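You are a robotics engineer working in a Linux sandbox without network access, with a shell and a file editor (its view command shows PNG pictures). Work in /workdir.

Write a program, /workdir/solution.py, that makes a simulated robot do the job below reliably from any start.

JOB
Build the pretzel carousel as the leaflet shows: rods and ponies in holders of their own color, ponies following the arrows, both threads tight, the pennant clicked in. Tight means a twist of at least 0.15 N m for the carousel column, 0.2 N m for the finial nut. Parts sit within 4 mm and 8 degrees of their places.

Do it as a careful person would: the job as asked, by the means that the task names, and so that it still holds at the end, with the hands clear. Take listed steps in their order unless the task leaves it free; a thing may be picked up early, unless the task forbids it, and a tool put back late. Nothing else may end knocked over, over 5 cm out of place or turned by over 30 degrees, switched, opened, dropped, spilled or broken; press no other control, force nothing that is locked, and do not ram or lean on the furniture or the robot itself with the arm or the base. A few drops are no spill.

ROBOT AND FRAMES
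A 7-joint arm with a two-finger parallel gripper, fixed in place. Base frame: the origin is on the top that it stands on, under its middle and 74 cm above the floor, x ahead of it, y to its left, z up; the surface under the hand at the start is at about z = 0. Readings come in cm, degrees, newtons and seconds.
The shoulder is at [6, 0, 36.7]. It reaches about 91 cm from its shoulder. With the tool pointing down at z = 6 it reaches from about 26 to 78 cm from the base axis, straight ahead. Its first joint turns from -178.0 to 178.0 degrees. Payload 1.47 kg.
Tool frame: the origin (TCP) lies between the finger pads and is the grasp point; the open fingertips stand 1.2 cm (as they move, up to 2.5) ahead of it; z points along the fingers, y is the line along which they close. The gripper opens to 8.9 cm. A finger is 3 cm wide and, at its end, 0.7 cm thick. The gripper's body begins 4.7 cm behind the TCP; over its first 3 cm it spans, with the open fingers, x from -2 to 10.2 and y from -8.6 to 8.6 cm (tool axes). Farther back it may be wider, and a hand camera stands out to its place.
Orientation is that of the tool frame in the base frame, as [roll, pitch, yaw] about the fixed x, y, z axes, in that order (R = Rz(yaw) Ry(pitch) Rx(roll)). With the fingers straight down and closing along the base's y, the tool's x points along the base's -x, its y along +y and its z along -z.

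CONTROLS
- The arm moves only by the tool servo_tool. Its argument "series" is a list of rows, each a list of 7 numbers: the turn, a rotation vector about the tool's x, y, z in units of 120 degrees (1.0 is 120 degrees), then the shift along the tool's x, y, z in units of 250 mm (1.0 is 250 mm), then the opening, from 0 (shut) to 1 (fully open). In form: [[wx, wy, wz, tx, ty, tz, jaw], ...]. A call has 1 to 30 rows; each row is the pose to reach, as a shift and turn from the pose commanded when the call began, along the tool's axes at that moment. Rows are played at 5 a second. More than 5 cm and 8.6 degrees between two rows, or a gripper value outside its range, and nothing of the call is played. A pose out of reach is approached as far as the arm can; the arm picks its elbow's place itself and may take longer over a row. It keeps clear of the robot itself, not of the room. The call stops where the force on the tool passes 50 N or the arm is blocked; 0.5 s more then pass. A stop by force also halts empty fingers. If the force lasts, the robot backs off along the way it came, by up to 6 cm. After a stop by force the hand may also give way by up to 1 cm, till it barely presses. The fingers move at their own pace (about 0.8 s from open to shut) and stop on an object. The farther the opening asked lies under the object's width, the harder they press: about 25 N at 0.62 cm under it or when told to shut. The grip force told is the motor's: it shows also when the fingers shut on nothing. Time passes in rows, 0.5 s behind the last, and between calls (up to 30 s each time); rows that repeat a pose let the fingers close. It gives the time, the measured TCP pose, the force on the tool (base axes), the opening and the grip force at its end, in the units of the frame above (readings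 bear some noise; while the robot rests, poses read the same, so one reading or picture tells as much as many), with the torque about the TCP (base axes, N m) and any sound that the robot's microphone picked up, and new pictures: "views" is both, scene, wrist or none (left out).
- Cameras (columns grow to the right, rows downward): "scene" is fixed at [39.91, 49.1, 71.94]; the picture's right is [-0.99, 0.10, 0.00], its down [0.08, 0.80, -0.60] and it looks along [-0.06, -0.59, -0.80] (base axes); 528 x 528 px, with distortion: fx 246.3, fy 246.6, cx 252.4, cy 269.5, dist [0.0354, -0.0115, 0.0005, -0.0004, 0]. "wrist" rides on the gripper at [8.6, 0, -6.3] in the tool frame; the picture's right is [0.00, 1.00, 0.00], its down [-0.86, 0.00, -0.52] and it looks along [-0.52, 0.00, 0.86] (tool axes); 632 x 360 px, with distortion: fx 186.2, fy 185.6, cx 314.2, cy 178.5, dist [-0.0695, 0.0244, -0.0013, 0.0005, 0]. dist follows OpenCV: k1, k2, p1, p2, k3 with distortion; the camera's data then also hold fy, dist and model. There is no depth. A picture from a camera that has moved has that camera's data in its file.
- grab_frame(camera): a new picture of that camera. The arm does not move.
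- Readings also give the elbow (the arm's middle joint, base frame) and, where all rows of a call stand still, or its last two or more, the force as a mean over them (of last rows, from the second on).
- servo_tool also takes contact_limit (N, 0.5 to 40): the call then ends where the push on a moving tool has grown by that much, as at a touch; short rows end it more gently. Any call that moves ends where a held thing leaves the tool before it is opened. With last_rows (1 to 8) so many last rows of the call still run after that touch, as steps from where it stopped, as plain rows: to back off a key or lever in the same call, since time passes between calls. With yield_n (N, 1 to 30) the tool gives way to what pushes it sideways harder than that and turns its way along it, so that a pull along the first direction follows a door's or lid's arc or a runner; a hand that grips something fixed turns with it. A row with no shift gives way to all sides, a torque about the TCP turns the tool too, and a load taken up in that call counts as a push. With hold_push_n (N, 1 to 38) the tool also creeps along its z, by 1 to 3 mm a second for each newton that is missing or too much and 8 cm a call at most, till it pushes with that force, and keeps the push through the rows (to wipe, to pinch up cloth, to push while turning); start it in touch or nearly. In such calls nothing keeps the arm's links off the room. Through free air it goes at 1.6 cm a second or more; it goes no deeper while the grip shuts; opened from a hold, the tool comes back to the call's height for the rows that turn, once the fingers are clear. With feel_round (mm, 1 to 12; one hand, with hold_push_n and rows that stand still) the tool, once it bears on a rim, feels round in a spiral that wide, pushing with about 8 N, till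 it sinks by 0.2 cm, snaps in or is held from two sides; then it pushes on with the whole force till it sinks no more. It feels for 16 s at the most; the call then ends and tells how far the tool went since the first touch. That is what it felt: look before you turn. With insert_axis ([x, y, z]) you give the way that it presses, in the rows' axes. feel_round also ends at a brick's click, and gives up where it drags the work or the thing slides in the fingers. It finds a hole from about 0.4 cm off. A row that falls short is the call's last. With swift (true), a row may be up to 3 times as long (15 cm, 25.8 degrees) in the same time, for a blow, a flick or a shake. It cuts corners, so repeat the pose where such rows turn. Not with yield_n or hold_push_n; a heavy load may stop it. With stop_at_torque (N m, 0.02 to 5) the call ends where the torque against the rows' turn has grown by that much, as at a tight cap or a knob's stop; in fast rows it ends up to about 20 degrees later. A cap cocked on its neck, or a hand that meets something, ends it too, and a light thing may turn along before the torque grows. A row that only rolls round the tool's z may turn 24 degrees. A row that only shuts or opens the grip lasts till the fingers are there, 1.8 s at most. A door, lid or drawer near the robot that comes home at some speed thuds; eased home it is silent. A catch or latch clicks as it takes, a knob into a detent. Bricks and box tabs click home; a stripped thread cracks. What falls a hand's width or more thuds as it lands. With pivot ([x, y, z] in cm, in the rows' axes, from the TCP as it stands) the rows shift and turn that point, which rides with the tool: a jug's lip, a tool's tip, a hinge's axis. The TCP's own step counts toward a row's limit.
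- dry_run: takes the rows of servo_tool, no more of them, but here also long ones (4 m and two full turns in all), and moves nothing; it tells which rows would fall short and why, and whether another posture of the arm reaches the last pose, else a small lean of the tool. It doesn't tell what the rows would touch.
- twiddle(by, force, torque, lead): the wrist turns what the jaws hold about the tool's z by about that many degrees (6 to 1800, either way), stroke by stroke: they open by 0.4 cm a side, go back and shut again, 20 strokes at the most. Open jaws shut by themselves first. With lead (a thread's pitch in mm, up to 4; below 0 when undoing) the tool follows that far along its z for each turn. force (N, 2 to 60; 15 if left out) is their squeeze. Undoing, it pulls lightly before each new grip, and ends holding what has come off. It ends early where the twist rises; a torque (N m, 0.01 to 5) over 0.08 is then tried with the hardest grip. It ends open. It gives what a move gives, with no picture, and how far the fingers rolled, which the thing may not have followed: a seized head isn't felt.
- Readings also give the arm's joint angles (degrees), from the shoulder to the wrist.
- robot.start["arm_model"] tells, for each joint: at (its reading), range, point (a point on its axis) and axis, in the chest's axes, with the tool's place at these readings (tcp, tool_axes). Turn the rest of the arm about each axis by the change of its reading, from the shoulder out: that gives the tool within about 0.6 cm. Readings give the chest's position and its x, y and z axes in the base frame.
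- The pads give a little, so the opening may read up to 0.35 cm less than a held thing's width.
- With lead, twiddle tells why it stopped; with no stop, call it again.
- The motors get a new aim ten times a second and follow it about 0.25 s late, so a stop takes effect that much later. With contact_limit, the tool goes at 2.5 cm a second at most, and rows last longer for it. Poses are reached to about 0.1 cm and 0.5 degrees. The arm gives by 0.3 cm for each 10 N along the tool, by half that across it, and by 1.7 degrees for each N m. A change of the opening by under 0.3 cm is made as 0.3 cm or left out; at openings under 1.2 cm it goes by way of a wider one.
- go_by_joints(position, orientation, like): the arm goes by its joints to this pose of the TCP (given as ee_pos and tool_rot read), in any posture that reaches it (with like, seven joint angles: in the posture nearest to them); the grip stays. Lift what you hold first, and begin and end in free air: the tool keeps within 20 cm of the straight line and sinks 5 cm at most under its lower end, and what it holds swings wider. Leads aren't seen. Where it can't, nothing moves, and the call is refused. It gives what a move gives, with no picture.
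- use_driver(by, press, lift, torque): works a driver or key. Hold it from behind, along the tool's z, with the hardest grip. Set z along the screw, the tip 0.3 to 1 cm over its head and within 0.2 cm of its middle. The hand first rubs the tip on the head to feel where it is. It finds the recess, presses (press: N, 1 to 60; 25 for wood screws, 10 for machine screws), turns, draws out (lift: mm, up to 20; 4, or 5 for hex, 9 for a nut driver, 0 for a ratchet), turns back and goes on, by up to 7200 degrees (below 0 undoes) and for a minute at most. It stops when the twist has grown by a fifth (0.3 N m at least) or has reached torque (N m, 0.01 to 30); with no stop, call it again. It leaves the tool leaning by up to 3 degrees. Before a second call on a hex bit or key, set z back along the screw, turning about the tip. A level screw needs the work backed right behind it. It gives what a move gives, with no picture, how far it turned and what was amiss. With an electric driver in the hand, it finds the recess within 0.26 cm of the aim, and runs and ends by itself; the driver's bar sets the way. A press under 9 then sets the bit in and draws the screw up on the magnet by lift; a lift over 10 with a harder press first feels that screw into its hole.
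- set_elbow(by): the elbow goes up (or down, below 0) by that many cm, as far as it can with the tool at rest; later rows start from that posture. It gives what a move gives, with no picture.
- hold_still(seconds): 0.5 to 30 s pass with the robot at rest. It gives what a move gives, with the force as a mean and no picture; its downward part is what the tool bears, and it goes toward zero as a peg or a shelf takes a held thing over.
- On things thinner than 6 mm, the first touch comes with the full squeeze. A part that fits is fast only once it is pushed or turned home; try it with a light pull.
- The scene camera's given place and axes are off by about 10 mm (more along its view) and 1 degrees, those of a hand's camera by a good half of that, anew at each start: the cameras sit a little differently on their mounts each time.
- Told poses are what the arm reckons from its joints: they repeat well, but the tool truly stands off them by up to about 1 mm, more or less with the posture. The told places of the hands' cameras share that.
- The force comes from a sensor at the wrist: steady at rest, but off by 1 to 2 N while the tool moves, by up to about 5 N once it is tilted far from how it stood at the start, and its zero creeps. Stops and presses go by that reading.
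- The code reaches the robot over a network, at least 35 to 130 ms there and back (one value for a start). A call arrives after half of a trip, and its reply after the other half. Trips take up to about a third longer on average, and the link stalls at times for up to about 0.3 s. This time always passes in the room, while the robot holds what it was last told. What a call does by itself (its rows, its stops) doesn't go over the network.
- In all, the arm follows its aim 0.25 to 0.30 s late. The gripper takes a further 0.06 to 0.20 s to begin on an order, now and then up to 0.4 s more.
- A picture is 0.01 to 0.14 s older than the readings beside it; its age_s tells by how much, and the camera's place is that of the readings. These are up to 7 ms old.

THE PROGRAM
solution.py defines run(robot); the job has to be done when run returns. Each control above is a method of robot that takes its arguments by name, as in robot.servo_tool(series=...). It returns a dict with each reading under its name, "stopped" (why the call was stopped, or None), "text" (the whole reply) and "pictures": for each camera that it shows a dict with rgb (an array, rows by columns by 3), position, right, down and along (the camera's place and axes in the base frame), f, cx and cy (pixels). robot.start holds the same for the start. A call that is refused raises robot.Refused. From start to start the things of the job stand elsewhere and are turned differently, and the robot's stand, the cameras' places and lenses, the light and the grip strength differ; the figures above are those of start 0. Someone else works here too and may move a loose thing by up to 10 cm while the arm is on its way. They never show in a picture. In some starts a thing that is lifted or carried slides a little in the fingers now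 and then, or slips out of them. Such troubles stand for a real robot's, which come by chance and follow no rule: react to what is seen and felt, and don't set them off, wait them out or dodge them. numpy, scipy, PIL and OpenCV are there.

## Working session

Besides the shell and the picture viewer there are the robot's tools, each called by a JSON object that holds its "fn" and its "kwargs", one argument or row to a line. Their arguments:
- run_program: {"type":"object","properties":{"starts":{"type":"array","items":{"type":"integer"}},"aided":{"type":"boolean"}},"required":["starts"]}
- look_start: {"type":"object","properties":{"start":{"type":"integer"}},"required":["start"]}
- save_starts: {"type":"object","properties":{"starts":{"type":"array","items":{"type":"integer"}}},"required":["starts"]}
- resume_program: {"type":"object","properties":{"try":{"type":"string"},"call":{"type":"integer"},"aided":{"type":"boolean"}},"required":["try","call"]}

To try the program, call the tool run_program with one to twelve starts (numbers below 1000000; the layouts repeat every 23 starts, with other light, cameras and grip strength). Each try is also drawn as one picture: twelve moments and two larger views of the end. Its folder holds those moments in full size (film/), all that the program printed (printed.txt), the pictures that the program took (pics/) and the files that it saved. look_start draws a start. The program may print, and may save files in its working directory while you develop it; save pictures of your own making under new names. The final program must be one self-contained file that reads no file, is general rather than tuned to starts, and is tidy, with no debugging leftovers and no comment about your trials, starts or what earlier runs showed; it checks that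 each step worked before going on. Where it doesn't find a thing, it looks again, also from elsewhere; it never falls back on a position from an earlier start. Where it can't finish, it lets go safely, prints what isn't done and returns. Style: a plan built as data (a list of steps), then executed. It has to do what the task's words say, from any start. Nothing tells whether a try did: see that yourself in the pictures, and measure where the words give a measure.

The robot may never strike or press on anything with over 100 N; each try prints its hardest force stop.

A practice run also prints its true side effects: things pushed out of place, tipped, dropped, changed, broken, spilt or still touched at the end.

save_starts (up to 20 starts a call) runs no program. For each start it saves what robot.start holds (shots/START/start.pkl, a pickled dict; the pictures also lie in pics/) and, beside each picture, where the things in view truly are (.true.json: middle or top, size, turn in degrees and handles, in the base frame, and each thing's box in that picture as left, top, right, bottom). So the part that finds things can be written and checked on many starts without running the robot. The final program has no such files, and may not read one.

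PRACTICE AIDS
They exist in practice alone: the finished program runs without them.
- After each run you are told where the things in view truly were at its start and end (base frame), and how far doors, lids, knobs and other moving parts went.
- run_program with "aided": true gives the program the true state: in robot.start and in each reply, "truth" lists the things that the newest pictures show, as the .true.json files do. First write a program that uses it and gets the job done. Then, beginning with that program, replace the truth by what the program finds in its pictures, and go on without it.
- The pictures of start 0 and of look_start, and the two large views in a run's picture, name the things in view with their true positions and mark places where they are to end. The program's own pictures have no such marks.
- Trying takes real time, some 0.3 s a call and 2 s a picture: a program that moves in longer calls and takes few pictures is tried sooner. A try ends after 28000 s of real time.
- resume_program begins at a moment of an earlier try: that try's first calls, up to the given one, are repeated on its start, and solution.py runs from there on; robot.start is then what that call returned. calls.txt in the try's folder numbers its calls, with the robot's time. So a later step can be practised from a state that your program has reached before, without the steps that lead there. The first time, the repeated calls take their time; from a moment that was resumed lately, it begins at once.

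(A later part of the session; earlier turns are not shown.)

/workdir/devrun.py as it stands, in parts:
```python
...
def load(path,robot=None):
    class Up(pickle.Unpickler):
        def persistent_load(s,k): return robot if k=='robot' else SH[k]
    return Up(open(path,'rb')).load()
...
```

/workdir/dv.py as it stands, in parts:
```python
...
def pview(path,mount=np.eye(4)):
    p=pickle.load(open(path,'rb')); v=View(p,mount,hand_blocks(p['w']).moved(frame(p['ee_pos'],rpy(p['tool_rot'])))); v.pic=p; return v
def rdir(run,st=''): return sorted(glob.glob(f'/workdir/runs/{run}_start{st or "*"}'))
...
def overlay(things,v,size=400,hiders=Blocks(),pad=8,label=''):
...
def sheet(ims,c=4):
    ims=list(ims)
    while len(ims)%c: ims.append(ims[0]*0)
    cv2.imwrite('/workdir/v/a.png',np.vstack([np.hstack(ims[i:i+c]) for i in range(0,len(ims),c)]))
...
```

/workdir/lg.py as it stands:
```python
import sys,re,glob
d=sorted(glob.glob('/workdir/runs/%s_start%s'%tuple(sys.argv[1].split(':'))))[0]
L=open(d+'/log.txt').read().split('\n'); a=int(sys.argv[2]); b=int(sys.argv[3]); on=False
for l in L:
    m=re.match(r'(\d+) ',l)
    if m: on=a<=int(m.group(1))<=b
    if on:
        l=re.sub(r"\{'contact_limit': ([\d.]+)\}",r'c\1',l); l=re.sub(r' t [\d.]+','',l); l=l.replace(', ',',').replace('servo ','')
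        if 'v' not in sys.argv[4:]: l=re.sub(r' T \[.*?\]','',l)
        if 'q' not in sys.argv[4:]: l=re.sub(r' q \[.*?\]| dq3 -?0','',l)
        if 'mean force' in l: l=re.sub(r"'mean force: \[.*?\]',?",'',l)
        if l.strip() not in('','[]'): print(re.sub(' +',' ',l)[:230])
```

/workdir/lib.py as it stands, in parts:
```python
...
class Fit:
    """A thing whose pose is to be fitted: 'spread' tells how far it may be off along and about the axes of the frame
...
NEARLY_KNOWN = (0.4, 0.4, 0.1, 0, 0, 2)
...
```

{"fn": "run_program", "kwargs": {
  "starts": [230,231,232,233,234,235,236,237,238,239,240,241],
  "aided": true
}}

```text
start 230: the program ran to its end; ended at 1279 s after 575 calls; force stops 0; side effects: none; picture: runs/041_start230/film.png
truly, at the start (base frame, cm): carousel base middle [22.5, -6.1, 2.1], turned 90.0 degrees; rod guide middle [32.3, 11.3, 1.0], turned -90.0 degrees; pink pretzel rod middle [18.5, -21.2, 7.4], turned 89.0 degrees; white pretzel rod middle [29.9, -21.4, 7.4], turned 89.0 degrees; pink pretzel rod middle [22.3, -21.3, 7.4], turned 89.0 degrees; white pretzel rod middle [33.7, -21.5, 7.4], turned 89.0 degrees; pink pretzel rod middle [26.1, -21.3, 7.4], turned 89.0 degrees; white pretzel rod middle [37.5, -21.5, 7.4], turned 89.0 degrees; blue pony middle [18.1, -31.3, 4.0], turned -118.0 degrees; yellow pony middle [23.4, -34.1, 4.0], turned -118.0 degrees; purple pony middle [28.7, -36.9, 4.0], turned -118.0 degrees; blue pony middle [14.0, -38.9, 4.0], turned -118.0 degrees; yellow pony middle [19.3, -41.7, 4.0], turned -118.0 degrees; purple pony middle [24.6, -44.5, 4.0], turned -118.0 degrees; striped canopy middle [48.8, 32.1, 2.9], turned 166.0 degrees; carousel column middle [13.6,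 35.5, 1.1], turned -161.0 degrees
truly, at the end (base frame, cm): carousel base middle [0.1, -32.0, 2.1], turned 121.0 degrees; pink pretzel rod middle [3.5, -29.9, 8.8], turned 92.0 degrees; white pretzel rod middle [0.0, -28.0, 8.8], turned 121.0 degrees; yellow pony middle [7.5, -31.8, 5.6], turned 91.0 degrees; purple pony middle [3.7, -25.5, 5.6], turned 151.0 degrees; striped canopy middle [0.1, -32.1, 15.9], turned -101.0 degrees; carousel column middle [0.1, -32.0, 11.2], turned 78.0 degrees; finial nut middle [0.1, -32.0, 20.2], turned -123.0 degrees; pennant middle [-0.7, -30.6, 22.7], turned 121.0 degrees; pony board middle [21.2, -38.1, 1.1], turned -118.0 degrees; rod holder middle [25.8, -21.3, 1.5], turned -91.0 degrees
prepared
done: make room round the base
done: screw on the column
done: seat the rod guide
done: seat the white rod
done: seat the white rod
done: seat the white rod
done: seat the pink rod
done: seat the pink rod
done: seat the pink rod
done: seat the yellow pony
done: seat the purple pony
done: seat the purple pony
done: seat the blue pony
done: seat the yellow pony
done: seat the blue pony
done: look over the base
done: seat the canopy
done: screw on the finial nut
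done: click in the pennant

start 231: the program ran to its end; ended at 1319 s after 633 calls; force stops 0; side effects: none; picture: runs/041_start231/film.png
truly, at the start (base frame, cm): carousel base middle [43.0, 6.9, 2.1], turned -141.0 degrees; rod guide middle [60.6, 15.7, 1.0], turned -141.0 degrees; pink pretzel rod middle [25.3, 1.3, 7.4], turned 40.0 degrees; white pretzel rod middle [32.6, -7.4, 7.4], turned 40.0 degrees; pink pretzel rod middle [27.7, -1.6, 7.4], turned 40.0 degrees; white pretzel rod middle [35.0, -10.4, 7.4], turned 40.0 degrees; pink pretzel rod middle [30.2, -4.5, 7.4], turned 40.0 degrees; white pretzel rod middle [37.4, -13.3, 7.4], turned 40.0 degrees; blue pony middle [26.7, -18.1, 4.0], turned -153.0 degrees; yellow pony middle [29.4, -23.5, 4.0], turned -153.0 degrees; purple pony middle [32.2, -28.8, 4.0], turned -153.0 degrees; blue pony middle [19.0, -22.0, 4.0], turned -153.0 degrees; yellow pony middle [21.8, -27.4, 4.0], turned -153.0 degrees; purple pony middle [24.5, -32.7, 4.0], turned -153.0 degrees; striped canopy middle [84.3, 20.9, 2.9], turned 115.0 degrees; carousel column middle [48.9, 32.4, 1.1], turned 15.0 degrees
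truly, at the end (base frame, cm): carousel base middle [42.9, 6.9, 2.1], turned -141.0 degrees; yellow pony middle [41.8, 14.3, 5.6], turned -172.0 degrees; purple pony middle [36.1, 9.6, 5.6], turned -111.0 degrees; blue pony middle [48.7, 11.6, 5.6], turned 129.0 degrees; striped canopy middle [42.9, 6.9, 15.9], turned 153.0 degrees; finial nut middle [42.9, 6.9, 20.2], turned 171.0 degrees; pennant middle [42.7, 8.5, 22.7], turned 100.0 degrees; rod holder middle [30.0, -4.3, 1.5], turned -140.0 degrees; peg block middle [49.6, 23.1, 1.2], turned -118.0 degrees; leaflet middle [62.4, -13.2, 13.3], turned -129.0 degrees
prepared
done: make room round the base
done: screw on the column
done: seat the rod guide
done: seat the white rod
done: seat the white rod
done: seat the white rod
done: seat the pink rod
done: seat the pink rod
done: seat the pink rod
done: seat the purple pony
done: seat the purple pony
done: seat the yellow pony
done: seat the yellow pony
done: seat the blue pony
seat the blue pony: the blue pony doesn't go in
seat the blue pony: the arm was stopped on its way: the held thing left the tool; the commanded pose is now the measured one
seat the blue pony: the blue pony is not where it was
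done: seat the blue pony
done: look over the base
done: seat the canopy
screw on the finial nut: the finial nut is not where it was
done: screw on the finial nut
done: click in the pennant

start 232: the program ran to its end; ended at 1435 s after 623 calls; force stops 0; side effects: none; picture: runs/041_start232/film.png
truly, at the start (base frame, cm): carousel base middle [25.0, 28.5, 2.1], turned 0.0 degrees; rod guide middle [6.9, 35.1, 1.0], turned 116.0 degrees; pink pretzel rod middle [41.4, 18.6, 7.4], turned -176.0 degrees; white pretzel rod middle [40.5, 30.0, 7.4], turned -176.0 degrees; pink pretzel rod middle [41.1, 22.4, 7.4], turned -176.0 degrees; white pretzel rod middle [40.2, 33.8, 7.4], turned -176.0 degrees; pink pretzel rod middle [40.8, 26.2, 7.4], turned -176.0 degrees; white pretzel rod middle [39.9, 37.6, 7.4], turned -176.0 degrees; blue pony middle [50.9, 27.3, 4.0], turned -9.0 degrees; yellow pony middle [51.8, 33.2, 4.0], turned -9.0 degrees; purple pony middle [52.7, 39.1, 4.0], turned -9.0 degrees; blue pony middle [59.4, 26.0, 4.0], turned -9.0 degrees; yellow pony middle [60.3, 31.9, 4.0], turned -9.0 degrees; purple pony middle [61.2, 37.9, 4.0], turned -9.0 degrees; striped canopy middle [-19.2, 39.5, 2.9], turned -39.0 degrees; carousel column middle [18.4, 40.5, 1.1], turned -2.0 degrees
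truly, at the end (base frame, cm): carousel base middle [56.0, 0.8, 2.1], turned 1.0 degrees; white pretzel rod middle [55.9, 4.7, 8.8], turned 135.0 degrees; pink pretzel rod middle [52.4, 2.8, 8.8], turned -164.0 degrees; yellow pony middle [59.6, 7.3, 5.6], turned 151.0 degrees; purple pony middle [52.1, 7.1, 5.6], turned -149.0 degrees; blue pony middle [48.6, 0.7, 5.6], turned -89.0 degrees; striped canopy middle [55.9, 0.7, 15.9], turned -59.0 degrees; carousel column middle [56.0, 0.8, 11.2], turned -134.0 degrees; finial nut middle [56.0, 0.8, 20.2], turned 124.0 degrees; pennant middle [57.6, 0.8, 22.7], turned 1.0 degrees; rod holder middle [40.8, 26.0, 1.5], turned 4.0 degrees; pony board middle [56.3, 32.6, 1.1], turned -8.0 degrees
prepared
make room round the base: the base is not where it was
done: make room round the base
done: screw on the column
done: seat the rod guide
done: seat the white rod
done: seat the pink rod
done: seat the white rod
done: seat the pink rod
done: seat the pink rod
done: seat the white rod
done: seat the blue pony
done: seat the yellow pony
done: seat the blue pony
seat the purple pony: the arm was stopped on its way: the held thing left the tool; the commanded pose is now the measured one
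seat the purple pony: the arm was stopped on its way: the held thing left the tool; the commanded pose is now the measured one
seat the purple pony: the purple pony is not where it was
done: seat the purple pony
done: seat the yellow pony
done: seat the purple pony
done: look over the base
done: seat the canopy
done: screw on the finial nut
done: click in the pennant

start 233: the program ran to its end; ended at 1327 s after 610 calls; force stops 0; side effects: none; picture: runs/041_start233/film.png
truly, at the start (base frame, cm): carousel base middle [18.7, -35.5, 2.1], turned 94.0 degrees; rod guide middle [17.3, -52.6, 1.0], turned 88.0 degrees; pink pretzel rod middle [34.5, -18.8, 7.4], turned -86.0 degrees; white pretzel rod middle [23.1, -19.7, 7.4], turned -86.0 degrees; pink pretzel rod middle [30.7, -19.1, 7.4], turned -86.0 degrees; white pretzel rod middle [19.3, -19.9, 7.4], turned -86.0 degrees; pink pretzel rod middle [26.9, -19.4, 7.4], turned -86.0 degrees; white pretzel rod middle [15.6, -20.2, 7.4], turned -86.0 degrees; blue pony middle [29.3, -1.7, 4.0], turned 99.0 degrees; yellow pony middle [23.4, -2.7, 4.0], turned 99.0 degrees; purple pony middle [17.5, -3.7, 4.0], turned 99.0 degrees; blue pony middle [27.9, 6.8, 4.0], turned 99.0 degrees; yellow pony middle [22.0, 5.8, 4.0], turned 99.0 degrees; purple pony middle [16.1, 4.8, 4.0], turned 99.0 degrees; striped canopy middle [29.1, -73.4, 2.9], turned -151.0 degrees; carousel column middle [33.7, -43.2, 1.1], turned -177.0 degrees
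truly, at the end (base frame, cm): carousel base middle [18.7, -35.5, 2.1], turned 94.0 degrees; purple pony middle [12.5, -39.6, 5.6], turned -57.0 degrees; blue pony middle [19.2, -42.9, 5.6], turned 3.0 degrees; striped canopy middle [18.8, -35.5, 15.9], turned -159.0 degrees; finial nut middle [18.7, -35.5, 20.2], turned -110.0 degrees; pennant middle [18.6, -33.9, 22.7], turned 96.0 degrees; leaflet middle [-4.8, -36.1, 13.3], turned 85.0 degrees; rod holder middle [27.2, -19.4, 1.5], turned 94.0 degrees; peg block middle [30.0, -51.5, 1.2], turned 90.0 degrees
prepared
done: make room round the base
done: screw on the column
seat the rod guide: the rod guide is not where it was
done: seat the rod guide
done: seat the pink rod
done: seat the pink rod
done: seat the pink rod
done: seat the white rod
done: seat the white rod
done: seat the white rod
done: seat the blue pony
seat the blue pony: the arm was stopped on its way: the held thing left the tool; the commanded pose is now the measured one
seat the blue pony: the arm was stopped on its way: the held thing left the tool; the commanded pose is now the measured one
done: seat the blue pony
done: seat the yellow pony
done: seat the yellow pony
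done: seat the purple pony
done: seat the purple pony
done: look over the base
seat the canopy: the canopy is not where it was
done: seat the canopy
done: screw on the finial nut
done: click in the pennant

start 234: the program ran to its end; ended at 1389 s after 714 calls; force stops 0; side effects: none; picture: runs/041_start234/film.png
truly, at the start (base frame, cm): carousel base middle [35.2, -26.1, 2.1], turned 180.0 degrees; rod guide middle [56.5, -33.5, 1.0], turned -167.0 degrees; pink pretzel rod middle [18.9, -21.5, 7.4], turned 4.0 degrees; white pretzel rod middle [19.7, -32.9, 7.4], turned 4.0 degrees; pink pretzel rod middle [19.1, -25.3, 7.4], turned 4.0 degrees; white pretzel rod middle [20.0, -36.7, 7.4], turned 4.0 degrees; pink pretzel rod middle [19.4, -29.1, 7.4], turned 4.0 degrees; white pretzel rod middle [20.2, -40.5, 7.4], turned 4.0 degrees; blue pony middle [9.3, -20.2, 4.0], turned 178.0 degrees; yellow pony middle [9.1, -26.2, 4.0], turned 178.0 degrees; purple pony middle [8.9, -32.2, 4.0], turned 178.0 degrees; blue pony middle [0.7, -20.0, 4.0], turned 178.0 degrees; yellow pony middle [0.5, -26.0, 4.0], turned 178.0 degrees; purple pony middle [0.3, -32.0, 4.0], turned 178.0 degrees; striped canopy middle [79.6, -41.2, 2.9], turned -129.0 degrees; carousel column middle [74.1, -20.9, 1.1], turned -106.0 degrees
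truly, at the end (base frame, cm): carousel base middle [35.2, -26.1, 2.1], turned 180.0 degrees; white pretzel rod middle [35.2, -30.1, 8.8], turned 30.0 degrees; yellow pony middle [31.5, -32.5, 5.6], turned -31.0 degrees; purple pony middle [38.9, -32.6, 5.6], turned 29.0 degrees; blue pony middle [42.6, -26.2, 5.6], turned 90.0 degrees; striped canopy middle [35.2, -26.2, 15.9], turned -135.0 degrees; finial nut middle [35.2, -26.1, 20.2], turned 10.0 degrees; pennant middle [36.9, -26.1, 22.7], turned 1.0 degrees; rod holder middle [19.4, -28.9, 1.5], turned -176.0 degrees; peg block middle [51.5, -20.0, 1.2], turned -180.0 degrees; leaflet middle [26.6, -55.6, 13.3], turned -178.0 degrees; pony board middle [4.3, -26.3, 1.1], turned 179.0 degrees
prepared
done: make room round the base
done: screw on the column
done: seat the rod guide
done: seat the white rod
done: seat the white rod
done: seat the white rod
done: seat the pink rod
done: seat the pink rod
done: seat the pink rod
seat the purple pony: the purple pony doesn't go in
done: make room round the base
done: seat the purple pony
done: seat the purple pony
done: seat the yellow pony
done: seat the yellow pony
done: seat the blue pony
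done: seat the blue pony
done: look over the base
done: seat the canopy
done: screw on the finial nut
done: click in the pennant

start 235: the program ran to its end; ended at 1871 s after 935 calls; force stops 0; side effects: none; picture: runs/041_start235/film.png
truly, at the start (base frame, cm): carousel base middle [31.0, 34.9, 2.1], turned -82.0 degrees; rod guide middle [31.9, 55.8, 1.0], turned -103.0 degrees; pink pretzel rod middle [21.3, 16.5, 7.4], turned 95.0 degrees; white pretzel rod middle [32.7, 17.5, 7.4], turned 95.0 degrees; pink pretzel rod middle [25.1, 16.8, 7.4], turned 95.0 degrees; white pretzel rod middle [36.5, 17.8, 7.4], turned 95.0 degrees; pink pretzel rod middle [28.9, 17.2, 7.4], turned 95.0 degrees; white pretzel rod middle [40.3, 18.1, 7.4], turned 95.0 degrees; blue pony middle [25.3, 4.6, 4.0], turned -101.0 degrees; yellow pony middle [31.2, 3.5, 4.0], turned -101.0 degrees; purple pony middle [37.1, 2.3, 4.0], turned -101.0 degrees; blue pony middle [23.7, -3.8, 4.0], turned -101.0 degrees; yellow pony middle [29.6, -5.0, 4.0], turned -101.0 degrees; purple pony middle [35.4, -6.1, 4.0], turned -101.0 degrees; striped canopy middle [35.6, 76.8, 2.9], turned -144.0 degrees; carousel column middle [13.1, 37.9, 1.1], turned 40.0 degrees
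truly, at the end (base frame, cm): carousel base middle [31.0, 34.9, 2.1], turned -82.0 degrees; striped canopy middle [31.1, 34.9, 15.9], turned -118.0 degrees; finial nut middle [31.0, 34.9, 20.2], turned -102.0 degrees; pennant middle [29.5, 35.6, 22.7], turned 154.0 degrees; leaflet middle [54.7, 30.6, 13.3], turned -88.0 degrees; rod holder middle [28.7, 17.1, 1.5], turned -85.0 degrees; peg block middle [20.0, 51.5, 1.2], turned -90.0 degrees
prepared
done: make room round the base
done: screw on the column
done: seat the rod guide
done: seat the white rod
done: seat the white rod
done: seat the white rod
done: seat the pink rod
done: seat the pink rod
done: seat the pink rod
seat the purple pony: the base is not where it was
done: make room round the base
seat the purple pony: the base is not where it was
done: make room round the base
seat the purple pony: the base is not where it was
done: make room round the base
seat the purple pony: the base is not where it was
done: make room round the base
seat the purple pony: the base is not where it was
done: make room round the base
done: seat the purple pony
seat the purple pony: the purple pony is not where it was
done: seat the purple pony
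done: seat the yellow pony
done: seat the yellow pony
done: seat the blue pony
seat the blue pony: the base is not where it was
done: make room round the base
done: seat the blue pony
done: look over the base
done: seat the canopy
done: screw on the finial nut
done: click in the pennant

start 236: the program ran to its end; ended at 1231 s after 549 calls; force stops 0; side effects: none; picture: runs/041_start236/film.png
truly, at the start (base frame, cm): carousel base middle [26.4, -17.1, 2.1], turned 179.0 degrees; rod guide middle [32.5, 6.6, 1.0], turned -67.0 degrees; pink pretzel rod middle [23.5, -34.7, 7.4], turned 90.0 degrees; white pretzel rod middle [34.9, -34.6, 7.4], turned 90.0 degrees; pink pretzel rod middle [27.3, -34.7, 7.4], turned 90.0 degrees; white pretzel rod middle [38.7, -34.6, 7.4], turned 90.0 degrees; pink pretzel rod middle [31.1, -34.6, 7.4], turned 90.0 degrees; white pretzel rod middle [42.5, -34.6, 7.4], turned 90.0 degrees; blue pony middle [26.3, -42.8, 4.0], turned -97.0 degrees; yellow pony middle [32.2, -43.5, 4.0], turned -97.0 degrees; purple pony middle [38.2, -44.3, 4.0], turned -97.0 degrees; blue pony middle [25.2, -51.3, 4.0], turned -97.0 degrees; yellow pony middle [31.1, -52.1, 4.0], turned -97.0 degrees; purple pony middle [37.1, -52.8, 4.0], turned -97.0 degrees; striped canopy middle [38.9, 27.8, 2.9], turned 102.0 degrees; carousel column middle [8.4, -22.1, 1.1], turned 97.0 degrees
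truly, at the end (base frame, cm): carousel base middle [-0.9, -47.1, 2.1], turned 179.0 degrees; blue pony middle [6.5, -47.3, 5.6], turned 89.0 degrees; yellow pony middle [3.0, -40.8, 5.6], turned 148.0 degrees; purple pony middle [2.6, -53.6, 5.6], turned 29.0 degrees; striped canopy middle [-0.9, -47.2, 15.9], turned -157.0 degrees; finial nut middle [-0.9, -47.1, 20.2], turned 113.0 degrees; pennant middle [-2.1, -45.9, 22.7], turned 135.0 degrees
prepared
done: make room round the base
done: screw on the column
done: seat the rod guide
done: seat the white rod
done: seat the pink rod
done: seat the white rod
done: seat the pink rod
done: seat the white rod
done: seat the pink rod
done: seat the blue pony
done: seat the yellow pony
done: seat the blue pony
done: seat the purple pony
done: seat the yellow pony
done: seat the purple pony
done: look over the base
done: seat the canopy
done: screw on the finial nut
done: click in the pennant

start 237: the program ran to its end; ended at 1478 s after 749 calls; force stops 0; side effects: none; picture: runs/041_start237/film.png
truly, at the start (base frame, cm): carousel base middle [16.8, -34.4, 2.1], turned 7.0 degrees; rod guide middle [42.3, -56.3, 1.0], turned -80.0 degrees; pink pretzel rod middle [28.9, -18.4, 7.4], turned -92.0 degrees; white pretzel rod middle [17.5, -18.0, 7.4], turned -92.0 degrees; pink pretzel rod middle [25.1, -18.2, 7.4], turned -92.0 degrees; white pretzel rod middle [13.7, -17.9, 7.4], turned -92.0 degrees; pink pretzel rod middle [21.3, -18.1, 7.4], turned -92.0 degrees; white pretzel rod middle [9.9, -17.8, 7.4], turned -92.0 degrees; blue pony middle [30.9, -5.8, 4.0], turned 63.0 degrees; yellow pony middle [25.6, -3.1, 4.0], turned 63.0 degrees; purple pony middle [20.2,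 -0.4, 4.0], turned 63.0 degrees; blue pony middle [34.8, 1.9, 4.0], turned 63.0 degrees; yellow pony middle [29.4, 4.6, 4.0], turned 63.0 degrees; purple pony middle [24.1, 7.3, 4.0], turned 63.0 degrees; striped canopy middle [2.6, -74.1, 2.9], turned 168.0 degrees; carousel column middle [41.6, -33.3, 1.1], turned -7.0 degrees
truly, at the end (base frame, cm): carousel base middle [16.7, -34.4, 2.1], turned 7.0 degrees; blue pony middle [24.0, -33.5, 5.6], turned 97.0 degrees; purple pony middle [21.1, -40.4, 5.6], turned 36.0 degrees; striped canopy middle [16.6, -34.4, 15.9], turned -176.0 degrees; finial nut middle [16.7, -34.4, 20.2], turned -155.0 degrees; pennant middle [15.7, -33.1, 22.7], turned 128.0 degrees; leaflet middle [-5.9, -36.3, 13.3], turned 88.0 degrees; rod holder middle [21.4, -18.2, 1.5], turned 88.0 degrees; peg block middle [30.0, -51.5, 1.2], turned 90.0 degrees
prepared
done: make room round the base
done: screw on the column
seat the rod guide: the base is not where it was
done: make room round the base
seat the rod guide: the base is not where it was
done: make room round the base
seat the rod guide: the base is not where it was
done: make room round the base
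seat the rod guide: the base is not where it was
done: make room round the base
seat the rod guide: the base is not where it was
done: make room round the base
seat the rod guide: the base is not where it was
done: make room round the base
seat the rod guide: the base is not where it was
done: make room round the base
seat the rod guide: the base is not where it was
done: make room round the base
done: seat the rod guide
done: seat the pink rod
done: seat the pink rod
done: seat the pink rod
done: seat the white rod
done: seat the white rod
done: seat the white rod
done: seat the blue pony
done: seat the blue pony
done: seat the yellow pony
done: seat the yellow pony
done: seat the purple pony
done: seat the purple pony
done: look over the base
done: seat the canopy
done: screw on the finial nut
done: click in the pennant

start 238: the program ran to its end; ended at 1445 s after 715 calls; force stops 0; side effects: none; picture: runs/041_start238/film.png
truly, at the start (base frame, cm): carousel base middle [40.6, 23.7, 2.1], turned 2.0 degrees; rod guide middle [20.6, 27.4, 1.0], turned -7.0 degrees; pink pretzel rod middle [58.8, 12.0, 7.4], turned -178.0 degrees; white pretzel rod middle [58.3, 23.4, 7.4], turned -178.0 degrees; pink pretzel rod middle [58.6, 15.8, 7.4], turned -178.0 degrees; white pretzel rod middle [58.2, 27.2, 7.4], turned -178.0 degrees; pink pretzel rod middle [58.5, 19.6, 7.4], turned -178.0 degrees; white pretzel rod middle [58.1, 31.0, 7.4], turned -178.0 degrees; blue pony middle [69.5, 20.4, 4.0], turned 12.0 degrees; yellow pony middle [68.3, 26.3, 4.0], turned 12.0 degrees; purple pony middle [67.1, 32.1, 4.0], turned 12.0 degrees; blue pony middle [77.9, 22.1, 4.0], turned 12.0 degrees; yellow pony middle [76.7, 28.0, 4.0],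 turned 12.0 degrees; purple pony middle [75.5, 33.9, 4.0], turned 12.0 degrees; striped canopy middle [-3.0, 30.9, 2.9], turned 59.0 degrees; carousel column middle [35.8, 4.2, 1.1], turned -31.0 degrees
truly, at the end (base frame, cm): carousel base middle [40.6, 23.7, 2.1], turned 2.0 degrees; purple pony middle [36.7, 30.0, 5.6], turned -149.0 degrees; blue pony middle [33.1, 23.5, 5.6], turned -89.0 degrees; striped canopy middle [40.6, 23.7, 15.9], turned 45.0 degrees; finial nut middle [40.6, 23.7, 20.2], turned 160.0 degrees; pennant middle [42.2, 23.8, 22.7], turned 3.0 degrees; leaflet middle [40.4, 51.4, 13.3], turned -1.0 degrees; rod holder middle [58.5, 19.4, 1.5], turned 2.0 degrees; peg block middle [23.5, 15.0, 1.2], turned 0.0 degrees
prepared
done: make room round the base
done: screw on the column
done: seat the rod guide
done: seat the pink rod
done: seat the pink rod
done: seat the pink rod
done: seat the white rod
done: seat the white rod
done: seat the white rod
done: seat the blue pony
done: seat the yellow pony
done: seat the purple pony
done: seat the blue pony
done: seat the yellow pony
seat the purple pony: things don't stand as planned
seat the purple pony: the purple pony doesn't go in
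done: seat the purple pony
done: look over the base
done: seat the canopy
done: screw on the finial nut
done: click in the pennant

start 239: the program ran to its end; ended at 1114 s after 509 calls; force stops 0; side effects: none; picture: runs/041_start239/film.png
truly, at the start (base frame, cm): carousel base middle [34.1, -28.9, 2.1], turned -172.0 degrees; rod guide middle [53.3, -36.8, 1.0], turned 161.0 degrees; pink pretzel rod middle [17.8, -19.0, 7.4], turned 5.0 degrees; white pretzel rod middle [18.7, -30.4, 7.4], turned 5.0 degrees; pink pretzel rod middle [18.1, -22.8, 7.4], turned 5.0 degrees; white pretzel rod middle [19.0, -34.2, 7.4], turned 5.0 degrees; pink pretzel rod middle [18.4, -26.6, 7.4], turned 5.0 degrees; white pretzel rod middle [19.3, -38.0, 7.4], turned 5.0 degrees; blue pony middle [9.6, -37.4, 4.0], turned -179.0 degrees; yellow pony middle [9.7, -43.4, 4.0], turned -179.0 degrees; purple pony middle [9.8, -49.4, 4.0], turned -179.0 degrees; blue pony middle [1.0, -37.6, 4.0], turned -179.0 degrees; yellow pony middle [1.1, -43.6, 4.0], turned -179.0 degrees; purple pony middle [1.2, -49.6, 4.0], turned -179.0 degrees; striped canopy middle [74.8, -31.8, 2.9], turned 129.0 degrees; carousel column middle [33.4, -16.8, 1.1], turned -23.0 degrees
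truly, at the end (base frame, cm): carousel base middle [34.1, -28.9, 2.1], turned -172.0 degrees; blue pony middle [26.9, -29.9, 5.6], turned -82.0 degrees; yellow pony middle [31.4, -35.7, 5.6], turned -22.0 degrees; striped canopy middle [34.1, -28.9, 15.9], turned 124.0 degrees; finial nut middle [34.1, -28.9, 20.2], turned 154.0 degrees; pennant middle [35.8, -28.7, 22.7], turned 7.0 degrees; rod holder middle [18.4, -26.5, 1.5], turned -175.0 degrees; leaflet middle [37.8, -56.4, 13.3], turned 180.0 degrees; peg block middle [51.5, -20.0, 1.2], turned -180.0 degrees
prepared
done: make room round the base
done: screw on the column
done: seat the rod guide
done: seat the white rod
done: seat the white rod
done: seat the white rod
done: seat the pink rod
done: seat the pink rod
done: seat the pink rod
done: seat the yellow pony
done: seat the yellow pony
done: seat the purple pony
done: seat the purple pony
done: seat the blue pony
done: seat the blue pony
done: look over the base
done: seat the canopy
done: screw on the finial nut
done: click in the pennant

start 240: the program ran to its end; ended at 1511 s after 697 calls; force stops 0; side effects: none; picture: runs/041_start240/film.png
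truly, at the start (base frame, cm): carousel base middle [40.6, 25.6, 2.1], turned 102.0 degrees; rod guide middle [20.7, 25.9, 1.0], turned 85.0 degrees; pink pretzel rod middle [57.7, 11.5, 7.4], turned -175.0 degrees; white pretzel rod middle [56.7, 22.9, 7.4], turned -175.0 degrees; pink pretzel rod middle [57.3, 15.3, 7.4], turned -175.0 degrees; white pretzel rod middle [56.4, 26.6, 7.4], turned -175.0 degrees; pink pretzel rod middle [57.0, 19.1, 7.4], turned -175.0 degrees; white pretzel rod middle [56.0, 30.4, 7.4], turned -175.0 degrees; blue pony middle [69.7, 17.2, 4.0], turned 14.0 degrees; yellow pony middle [68.2, 23.1, 4.0], turned 14.0 degrees; purple pony middle [66.7, 28.9, 4.0], turned 14.0 degrees; blue pony middle [78.1, 19.4, 4.0], turned 14.0 degrees; yellow pony middle [76.6, 25.2, 4.0], turned 14.0 degrees; purple pony middle [75.1, 31.0, 4.0], turned 14.0 degrees; striped canopy middle [1.9, 35.7, 2.9], turned -87.0 degrees; carousel column middle [32.5, 8.3, 1.1], turned 84.0 degrees
truly, at the end (base frame, cm): carousel base middle [42.0, 21.3, 2.1], turned 94.0 degrees; pink pretzel rod middle [39.5, 18.2, 8.8], turned -84.0 degrees; white pretzel rod middle [38.0, 21.9, 8.8], turned -118.0 degrees; pink pretzel rod middle [45.8, 20.7, 8.8], turned 44.0 degrees; white pretzel rod middle [43.4, 17.5, 8.8], turned 126.0 degrees; yellow pony middle [35.3, 24.5, 5.6], turned -116.0 degrees; purple pony middle [47.9, 25.3, 5.6], turned 124.0 degrees; blue pony middle [42.5, 13.9, 5.6], turned 4.0 degrees; yellow pony middle [48.6, 18.0, 5.6], turned 64.0 degrees; purple pony middle [35.9, 17.2, 5.6], turned -56.0 degrees; striped canopy middle [42.0, 21.3, 15.9], turned 0.0 degrees; carousel column middle [42.0, 21.3, 11.2], turned -6.0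 degrees; finial nut middle [42.0, 21.3, 20.2], turned -39.0 degrees; pennant middle [59.9, 7.5, 3.3], turned 5.0 degrees; pony board middle [72.3, 23.9, 1.1], turned 14.0 degrees; rod holder middle [57.0, 18.9, 1.5], turned 5.0 degrees
prepared
done: make room round the base
done: screw on the column
done: seat the rod guide
done: seat the pink rod
done: seat the pink rod
done: seat the pink rod
done: seat the white rod
done: seat the white rod
done: seat the white rod
done: seat the blue pony
done: seat the yellow pony
done: seat the purple pony
done: seat the blue pony
done: seat the yellow pony
seat the purple pony: there is no free way
done: seat the purple pony
done: look over the base
done: seat the canopy
screw on the finial nut: something is in the way
screw on the finial nut: the finial nut doesn't sit right
screw on the finial nut: the finial nut is not where it was
screw on the finial nut: the arm was stopped on its way: the held thing left the tool; the commanded pose is now the measured one
screw on the finial nut: the finial nut is not where it was
screw on the finial nut: the finial nut is not where it was
screw on the finial nut: the finial nut is not where it was
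screw on the finial nut: the finial nut is not where it was
screw on the finial nut: the finial nut is not where it was
not done: screw on the finial nut
not done: click in the pennant

start 241: the program ran to its end; ended at 1332 s after 610 calls; force stops 0; side effects: none; picture: runs/041_start241/film.png
truly, at the start (base frame, cm): carousel base middle [40.7, -6.8, 2.1], turned 36.0 degrees; rod guide middle [55.1, 6.8, 1.0], turned -149.0 degrees; pink pretzel rod middle [21.1, -9.7, 7.4], turned 40.0 degrees; white pretzel rod middle [28.4, -18.5, 7.4], turned 40.0 degrees; pink pretzel rod middle [23.5, -12.6, 7.4], turned 40.0 degrees; white pretzel rod middle [30.8, -21.4, 7.4], turned 40.0 degrees; pink pretzel rod middle [26.0, -15.6, 7.4], turned 40.0 degrees; white pretzel rod middle [33.3, -24.3, 7.4], turned 40.0 degrees; blue pony middle [5.4, -20.0, 4.0], turned -100.0 degrees; yellow pony middle [11.3, -21.0, 4.0], turned -100.0 degrees; purple pony middle [17.2, -22.0, 4.0], turned -100.0 degrees; blue pony middle [4.0, -28.4, 4.0], turned -100.0 degrees; yellow pony middle [9.9, -29.5, 4.0], turned -100.0 degrees; purple pony middle [15.8, -30.5, 4.0], turned -100.0 degrees; striped canopy middle [73.1, 22.0, 2.9], turned 5.0 degrees; carousel column middle [50.5, 28.3, 1.1], turned -100.0 degrees
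truly, at the end (base frame, cm): carousel base middle [40.7, -6.8, 2.1], turned 37.0 degrees; pink pretzel rod middle [42.3, -3.1, 8.8], turned 82.0 degrees; white pretzel rod middle [38.3, -3.5, 8.8], turned 127.0 degrees; blue pony middle [46.6, -2.3, 5.6], turned 126.0 degrees; yellow pony middle [39.9, 0.6, 5.6], turned -175.0 degrees; purple pony middle [33.9, -3.8, 5.6], turned -114.0 degrees; striped canopy middle [40.7, -6.8, 15.9], turned 38.0 degrees; carousel column middle [40.7, -6.8, 11.2], turned -159.0 degrees; finial nut middle [40.7, -6.8, 20.2], turned 151.0 degrees; pennant middle [40.5, -5.1, 22.7], turned 96.0 degrees; leaflet middle [58.3, -21.0, 13.3], turned -134.0 degrees; rod holder middle [25.9, -15.5, 1.5], turned -140.0 degrees; peg block middle [43.5, 15.2, 1.2], turned -135.0 degrees
prepared
done: make room round the base
done: screw on the column
done: seat the rod guide
done: seat the white rod
done: seat the white rod
done: seat the white rod
done: seat the pink rod
done: seat the pink rod
done: seat the pink rod
done: seat the purple pony
done: seat the yellow pony
done: seat the blue pony
done: seat the purple pony
done: seat the yellow pony
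seat the blue pony: the pony tray is not where it was
done: seat the blue pony
done: look over the base
seat the canopy: the canopy is not where it was
done: seat the canopy
done: screw on the finial nut
done: click in the pennant
```

```bash
cd /workdir; grep -n "^## " runs/041_start240/log.txt | tail -14 | cut -c1-120; n=$(grep -n "done: seat the canopy" runs/041_start240/log.txt | cut -d: -f1); sed -n "$((n-3)),$((n+2))p" runs/041_start240/log.txt | cut -c1-60
```

```text
995:## done: look over the base [825s]
1035:## done: seat the canopy [858s]
1046:## screw on the finial nut: something is in the way [869s]
1114:## screw on the finial nut: the finial nut doesn't sit right [1189s]
1123:## screw on the finial nut: the finial nut is not where it was [1196s]
1155:## screw on the finial nut: the arm was stopped on its way: the held thing left the tool; the commanded pose is now
1198:## screw on the finial nut: the finial nut is not where it was [1312s]
1203:## screw on the finial nut: the finial nut is not where it was [1317s]
1248:## screw on the finial nut: the finial nut is not where it was [1391s]
1253:## screw on the finial nut: the finial nut is not where it was [1395s]
1298:## screw on the finial nut: the finial nut is not where it was [1461s]
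1299:## not done: screw on the finial nut [1461s]
1300:## not done: click in the pennant [1461s]
1301:## end real 1461s cpu 126s mem 374
479 servo  n3 d2.37 dq3 0 t 977.2 [40.41, 25.65, 30.61] [-18
480 pic p115
   fit canopy  n171 m1.00 [ 0.01  0.01 -0.01] [-0.1  0.3  0.
## done: seat the canopy [858s]
481 servo  n1 d0.00 dq3 0 t 978.6 [40.41, 25.65, 30.59] [-17
482 go_by  dq 3 t 981.6 [53.64, 0.57, 36.81] [125.9, 5.9, 51
```

```bash
cd /workdir; python3 lg.py 041:240 481 600 | cut -c1-200 | awk '!/^[0-9]+ go_by|^[0-9]+ pic/ || NR<14'
```

```text
481 n1 d0.00 [40.41,25.65,30.59] [-179.9,15.0,131.7] F [-0.3,-0.9,0.7] w 3.82
482 go_by dq 3 [53.64,0.57,36.81] [125.9,5.9,51.6] F [-0.7,-1.7,0.2] w 3.82
483 go_by dq 1 [39.03,8.74,15.25] [180.0,-0.2,60.0] F [-0.3,-0.5,0.6] w 3.82
484 pic p116
 fit finial nut n56 m0.84 [-0.05 -0.03 0.02] [ 0. -0. 0.] 
485 c7.0 n7 d16.74 dq3 33 [26.11,5.29,5.22] [-179.9,-0.2,59.9] F [-0.2,-0.5,0.6] w 3.82
486 pic p117
 fit finial nut n45 m0.96 [ 0.06 0.02 -0.02] [ 0. 0. -0.] 
487 c7.0 n2 d2.45 dq3 2 [26.12,5.21,5.09] [-179.9,-0.2,59.9] F [0.1,-1.4,2.8] w 3.82
 ['stopped in row 1: TOUCH']
## screw on the finial nut: something is in the way [869s]
488 n15 d16.80 dq3 -40 [38.94,8.86,15.25] [180.0,-0.2,59.9] F [-0.4,-0.7,0.7] w 3.82
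489 n1 d0.00 [38.92,8.86,15.24] [180.0,-0.2,59.9] F [-0.3,-0.4,0.6] w 3.82
 fit finial nut n0 m0.00 [-0. 0. 0.] [0. 0. 0.] 
492 c7.0 n5 d11.90 dq3 31 [26.18,5.32,5.19] [180.0,0.1,-15.1] F [-0.2,-0.5,0.6] w 3.82
 fit finial nut n47 m0.94 [-0.1 -0.28 -0.01] [-0. 0. -0.] 
494 c7.0 n2 d2.65 dq3 33 [24.12,4.55,3.71] [-179.9,0.0,-15.1] F [-0.3,-0.4,0.6] w 3.82
495 c4.0 n4 d1.00 dq3 5 [24.14,4.55,2.68] [-179.9,0.0,-15.1] F [-0.4,-0.5,0.8] w 3.82
496 n1 d0.00 [24.14,4.54,2.68] [-179.9,0.0,-15.1] F [-0.2,-0.9,1.0] w 2.77
497 n2 d1.00 dq3 -4 [24.08,4.5,3.72] [-179.9,0.0,-15.1] F [-0.3,-0.4,-0.1] w 2.77
498 n14 d14.54 dq3 -72 [35.35,7.76,12.34] [179.9,-0.2,-15.1] F [-0.4,-0.5,0.2] w 2.77
 fit finial nut HELD n47 m0.85 [0. 0. 0.01] [ 0. -0. -0.] 
 fit base n145 m0.94 [0.02 0.01 0.01] [-0. 0. -0.] | err [0.05 0.01] z0 0.0/0.0 tilt 0 dyaw -0.2
504 c7.0 n2 d1.11 [40.63,25.57,25.86] [-180.0,0.0,26.7] F [-0.3,-0.4,0.2] w 2.77
 fit finial nut HELD n47 m0.83 [ 0. 0. -0.04] [ 0. -0. 0.] 
 fit finial nut HELD n49 m0.37 [0. 0. 0.13] [-0. -0. -0.] 
 fit base n143 m0.94 [-0.02 -0.01 -0.02] [-0. 0. -0.1] | err [0.03 0.01] z0 -0.0/0.0 tilt 0 dyaw -0.2
506 c7.0 n2 d2.50 [40.64,25.61,23.35] [-180.0,0.0,26.7] F [-0.4,-0.7,0.1] w 2.77
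507 c3.0 n9 d2.00 [40.64,25.59,22.25] [179.9,0.0,26.7] F [-0.7,-0.8,1.2] w 2.74
 ['stopped in row 6: TOUCH']
508 twidd {'by': 1800,'torque': 0.25,'lead': 1.35} [40.63,25.52,21.9] [179.4,0.3,-113.3] F [-0.4,-0.6,0.6] w 4.18
 ['fingers rolled: 1040.0','strokes: 7']
509 twidd {'by': 1800,'torque': 0.25,'lead': 1.35} [40.61,25.58,21.63] [-179.8,0.6,-113.1] F [-0.3,-0.3,0.6] w 4.18
 ['fingers rolled: 900.0','strokes: 6']
510 twidd {'by': 1800,'torque': 0.25,'lead': 1.35} [40.64,25.6,21.56] [-179.9,-0.9,73.5] F [-0.2,-0.3,0.5] w 4.18
 ['fingers rolled: 207.0','strokes: 4','stopped: the twist at the wrist rose to the torque asked for']
511 n1 d0.00 [40.64,25.6,21.55] [-179.9,-0.9,73.5] F [-0.3,-0.2,0.6] w 3.85
512 n5 d0.00 dq3 -1 [40.56,25.57,21.55] [-179.5,-0.6,26.8] F [-0.2,-0.2,0.4] w 3.85
513 n1 d0.00 [40.58,25.54,21.56] [-179.6,-0.6,26.8] F [0.4,-1.2,0.6] w 2.81
514 n3 d0.13 [40.6,25.55,21.53] [-179.8,-0.7,24.4] F [-0.3,-1.1,3.1] w 2.81
515 n3 d0.00 [40.56,25.53,21.52] [-179.7,-0.9,21.0] F [0.2,-0.4,3.1] w 2.77
516 n3 d0.00 [40.57,25.54,21.51] [-179.8,-0.9,18.0] F [0.2,-0.5,3.1] w 2.77
517 n3 d0.00 [40.57,25.54,21.5] [-179.8,-1.0,15.0] F [0.2,-0.7,3.4] w 2.74
518 n3 d0.00 [40.56,25.54,21.49] [-179.9,-1.0,12.3] F [0.4,-0.5,1.0] w 2.66
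519 n3 d0.00 [40.56,25.54,21.49] [-179.9,-1.0,9.7] F [-0.2,-0.6,0.5] w 2.74
520 n3 d0.00 [40.56,25.55,21.49] [-179.9,-1.0,6.9] F [-0.2,-0.5,0.6] w 2.74
521 n1 d0.00 [40.56,25.55,21.48] [-179.9,-1.0,5.9] F [-0.5,-0.3,0.6] w 3.89
522 n5 d0.11 [40.53,25.52,21.57] [-179.8,-0.7,26.9] F [-0.2,-0.1,0.5] w 3.89
523 n3 d1.77 [40.6,25.64,23.33] [-179.8,-0.7,26.8] F [-0.4,-0.2,0.3] w 3.89
524 n5 d3.61 [40.58,25.55,26.93] [-179.8,-0.7,26.8] F [-0.2,-0.1,0.4] w 3.89
 fit finial nut n72 m0.49 [ 0.23 0.11 -0.05] [ 0.6 0.6 -0. ] 
 locate finial nut 3 conv 0.68 tilt 5 
 locate finial nut 6 conv 0.71 tilt 11 
## screw on the finial nut: the finial nut doesn't sit right [1189s]
539 n1 d0.00 [41.26,26.13,31.58] [179.9,-15.0,-139.8] F [0.1,-0.4,0.9] w 3.89
 fit finial nut n73 m0.48 [-0.1 0.09 0.03] [-0. -0. 0.4] 
543 c7.0 n2 d0.71 [40.66,25.49,25.14] [177.1,5.0,176.7] F [-0.1,-0.1,0.5] w 3.89
 fit finial nut n73 m0.34 [-0.16 -0.02 -0.02] [-0. -0. 0.] 
## screw on the finial nut: the finial nut is not where it was [1196s]
545 n2 d0.71 [40.81,25.38,25.86] [177.1,5.0,176.7] F [-0.2,-0.1,0.5] w 3.89
 locate finial nut 3 conv 0.67 tilt 6 
 locate finial nut 6 conv 0.68 tilt 11 
559 n1 d0.00 [41.26,26.1,31.58] [-180.0,-14.9,-140.1] F [0.1,-0.4,0.8] w 3.89
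 fit finial nut n70 m0.60 [0.08 0.01 0. ] [-0. -0. 0.2] 
563 c7.0 n2 d0.71 [40.86,25.48,25.23] [179.9,4.4,162.3] F [-0.2,-0.1,0.6] w 3.89
 fit finial nut n72 m0.62 [0.01 0.01 0.03] [-0. -0. 0.1] 
565 c7.0 n2 d0.50 [40.87,25.51,24.68] [179.9,4.4,162.3] F [-0.2,-0.2,0.7] w 3.89
566 c4.0 n9 d3.00 [40.94,25.51,21.72] [179.9,4.4,162.3] F [-0.2,-0.2,0.5] w 3.89
567 n1 d0.00 [40.94,25.49,21.73] [180.0,4.4,162.3] F [-0.2,-1.0,0.9] w 2.74
568 n4 d3.00 [40.9,25.5,24.73] [179.8,4.3,162.3] F [-0.2,-0.2,-14.8] w 2.66
569 n3 d1.20 [40.82,25.5,25.85] [179.9,4.3,162.3] F [0.0,-0.2,-14.9] w 2.66
 ['stopped: the held thing left the tool']
## screw on the finial nut: the arm was stopped on its way: the held thing left the tool; the commanded pose is now the measured one [1249s]
571 n1 d0.00 [47.51,11.64,19.1] [-172.9,-11.7,132.0] F [0.0,-0.2,0.6] w 3.89
 locate finial nut 3 conv 0.35 tilt 137 
 locate finial nut 6 conv 0.24 tilt 111 
 locate finial nut 7 conv 0.32 tilt 104 
```

```bash
cd /workdir; grep -n "pic p12[0-9]" runs/041_start240/log.txt | head -12; cat > t_see.py <<'E'
# t_see.py run:start name pics... : crops with the believed outline
import sys; sys.path.insert(0,'/workdir')
import devrun
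from dv import *
r,st=sys.argv[1].split(':'); d=rdir(r,st)[0]; name=sys.argv[2]; ims=[]
for n in map(int,sys.argv[3:]):
    e=devrun.load(d+'/s%03d.pkl'%n); v=pview(d+'/p%03d.pkl'%n,e.mount)
    t=[t for t in e.scene.things if name in str(t)][0]
    f=Fit(t,e.scene,NEARLY_KNOWN)
    ims.append(overlay(f.members,v,400,f.hiders,pad=25,label=str(n)))
sheet(ims,min(3,len(ims)))
E
python3 t_see.py 041:240 nut 120 121 122 123 124 125; sed -n '/^NUT = /,/^$/p' src/f_shapes.py
```

```text
1066:503 pic p120
1070:505 pic p121
1097:525 pic p122
1100:527 pic p123
1102:529 pic p124
1104:531 pic p125
1107:533 pic p126
1109:535 pic p127
1112:538 pic p128
1118:542 pic p129
NUT = Shape(
    [Lathe([(0, 0), (1.38, 0), (1.38, 1.37), (0.8, 1.75), (0.8, 2.7), (0.46, 2.7), (0.3, 2.4)], pitch=0.2)],
    stack((1.38, 0, 1.4), (0.8, 1.4, 2.7)),
    [("brass", ring(0.85, 1.2, 6))],
    turns=ROUND,
    rests={"upright": rest(pinches((0, 0, 0.2), 2.7, ROUND)),
           "lying": rest(pinches((2.1, 0, 0.12), 2.7, (0, 180), (-45, 45)), on_its_side(1.38))})
```

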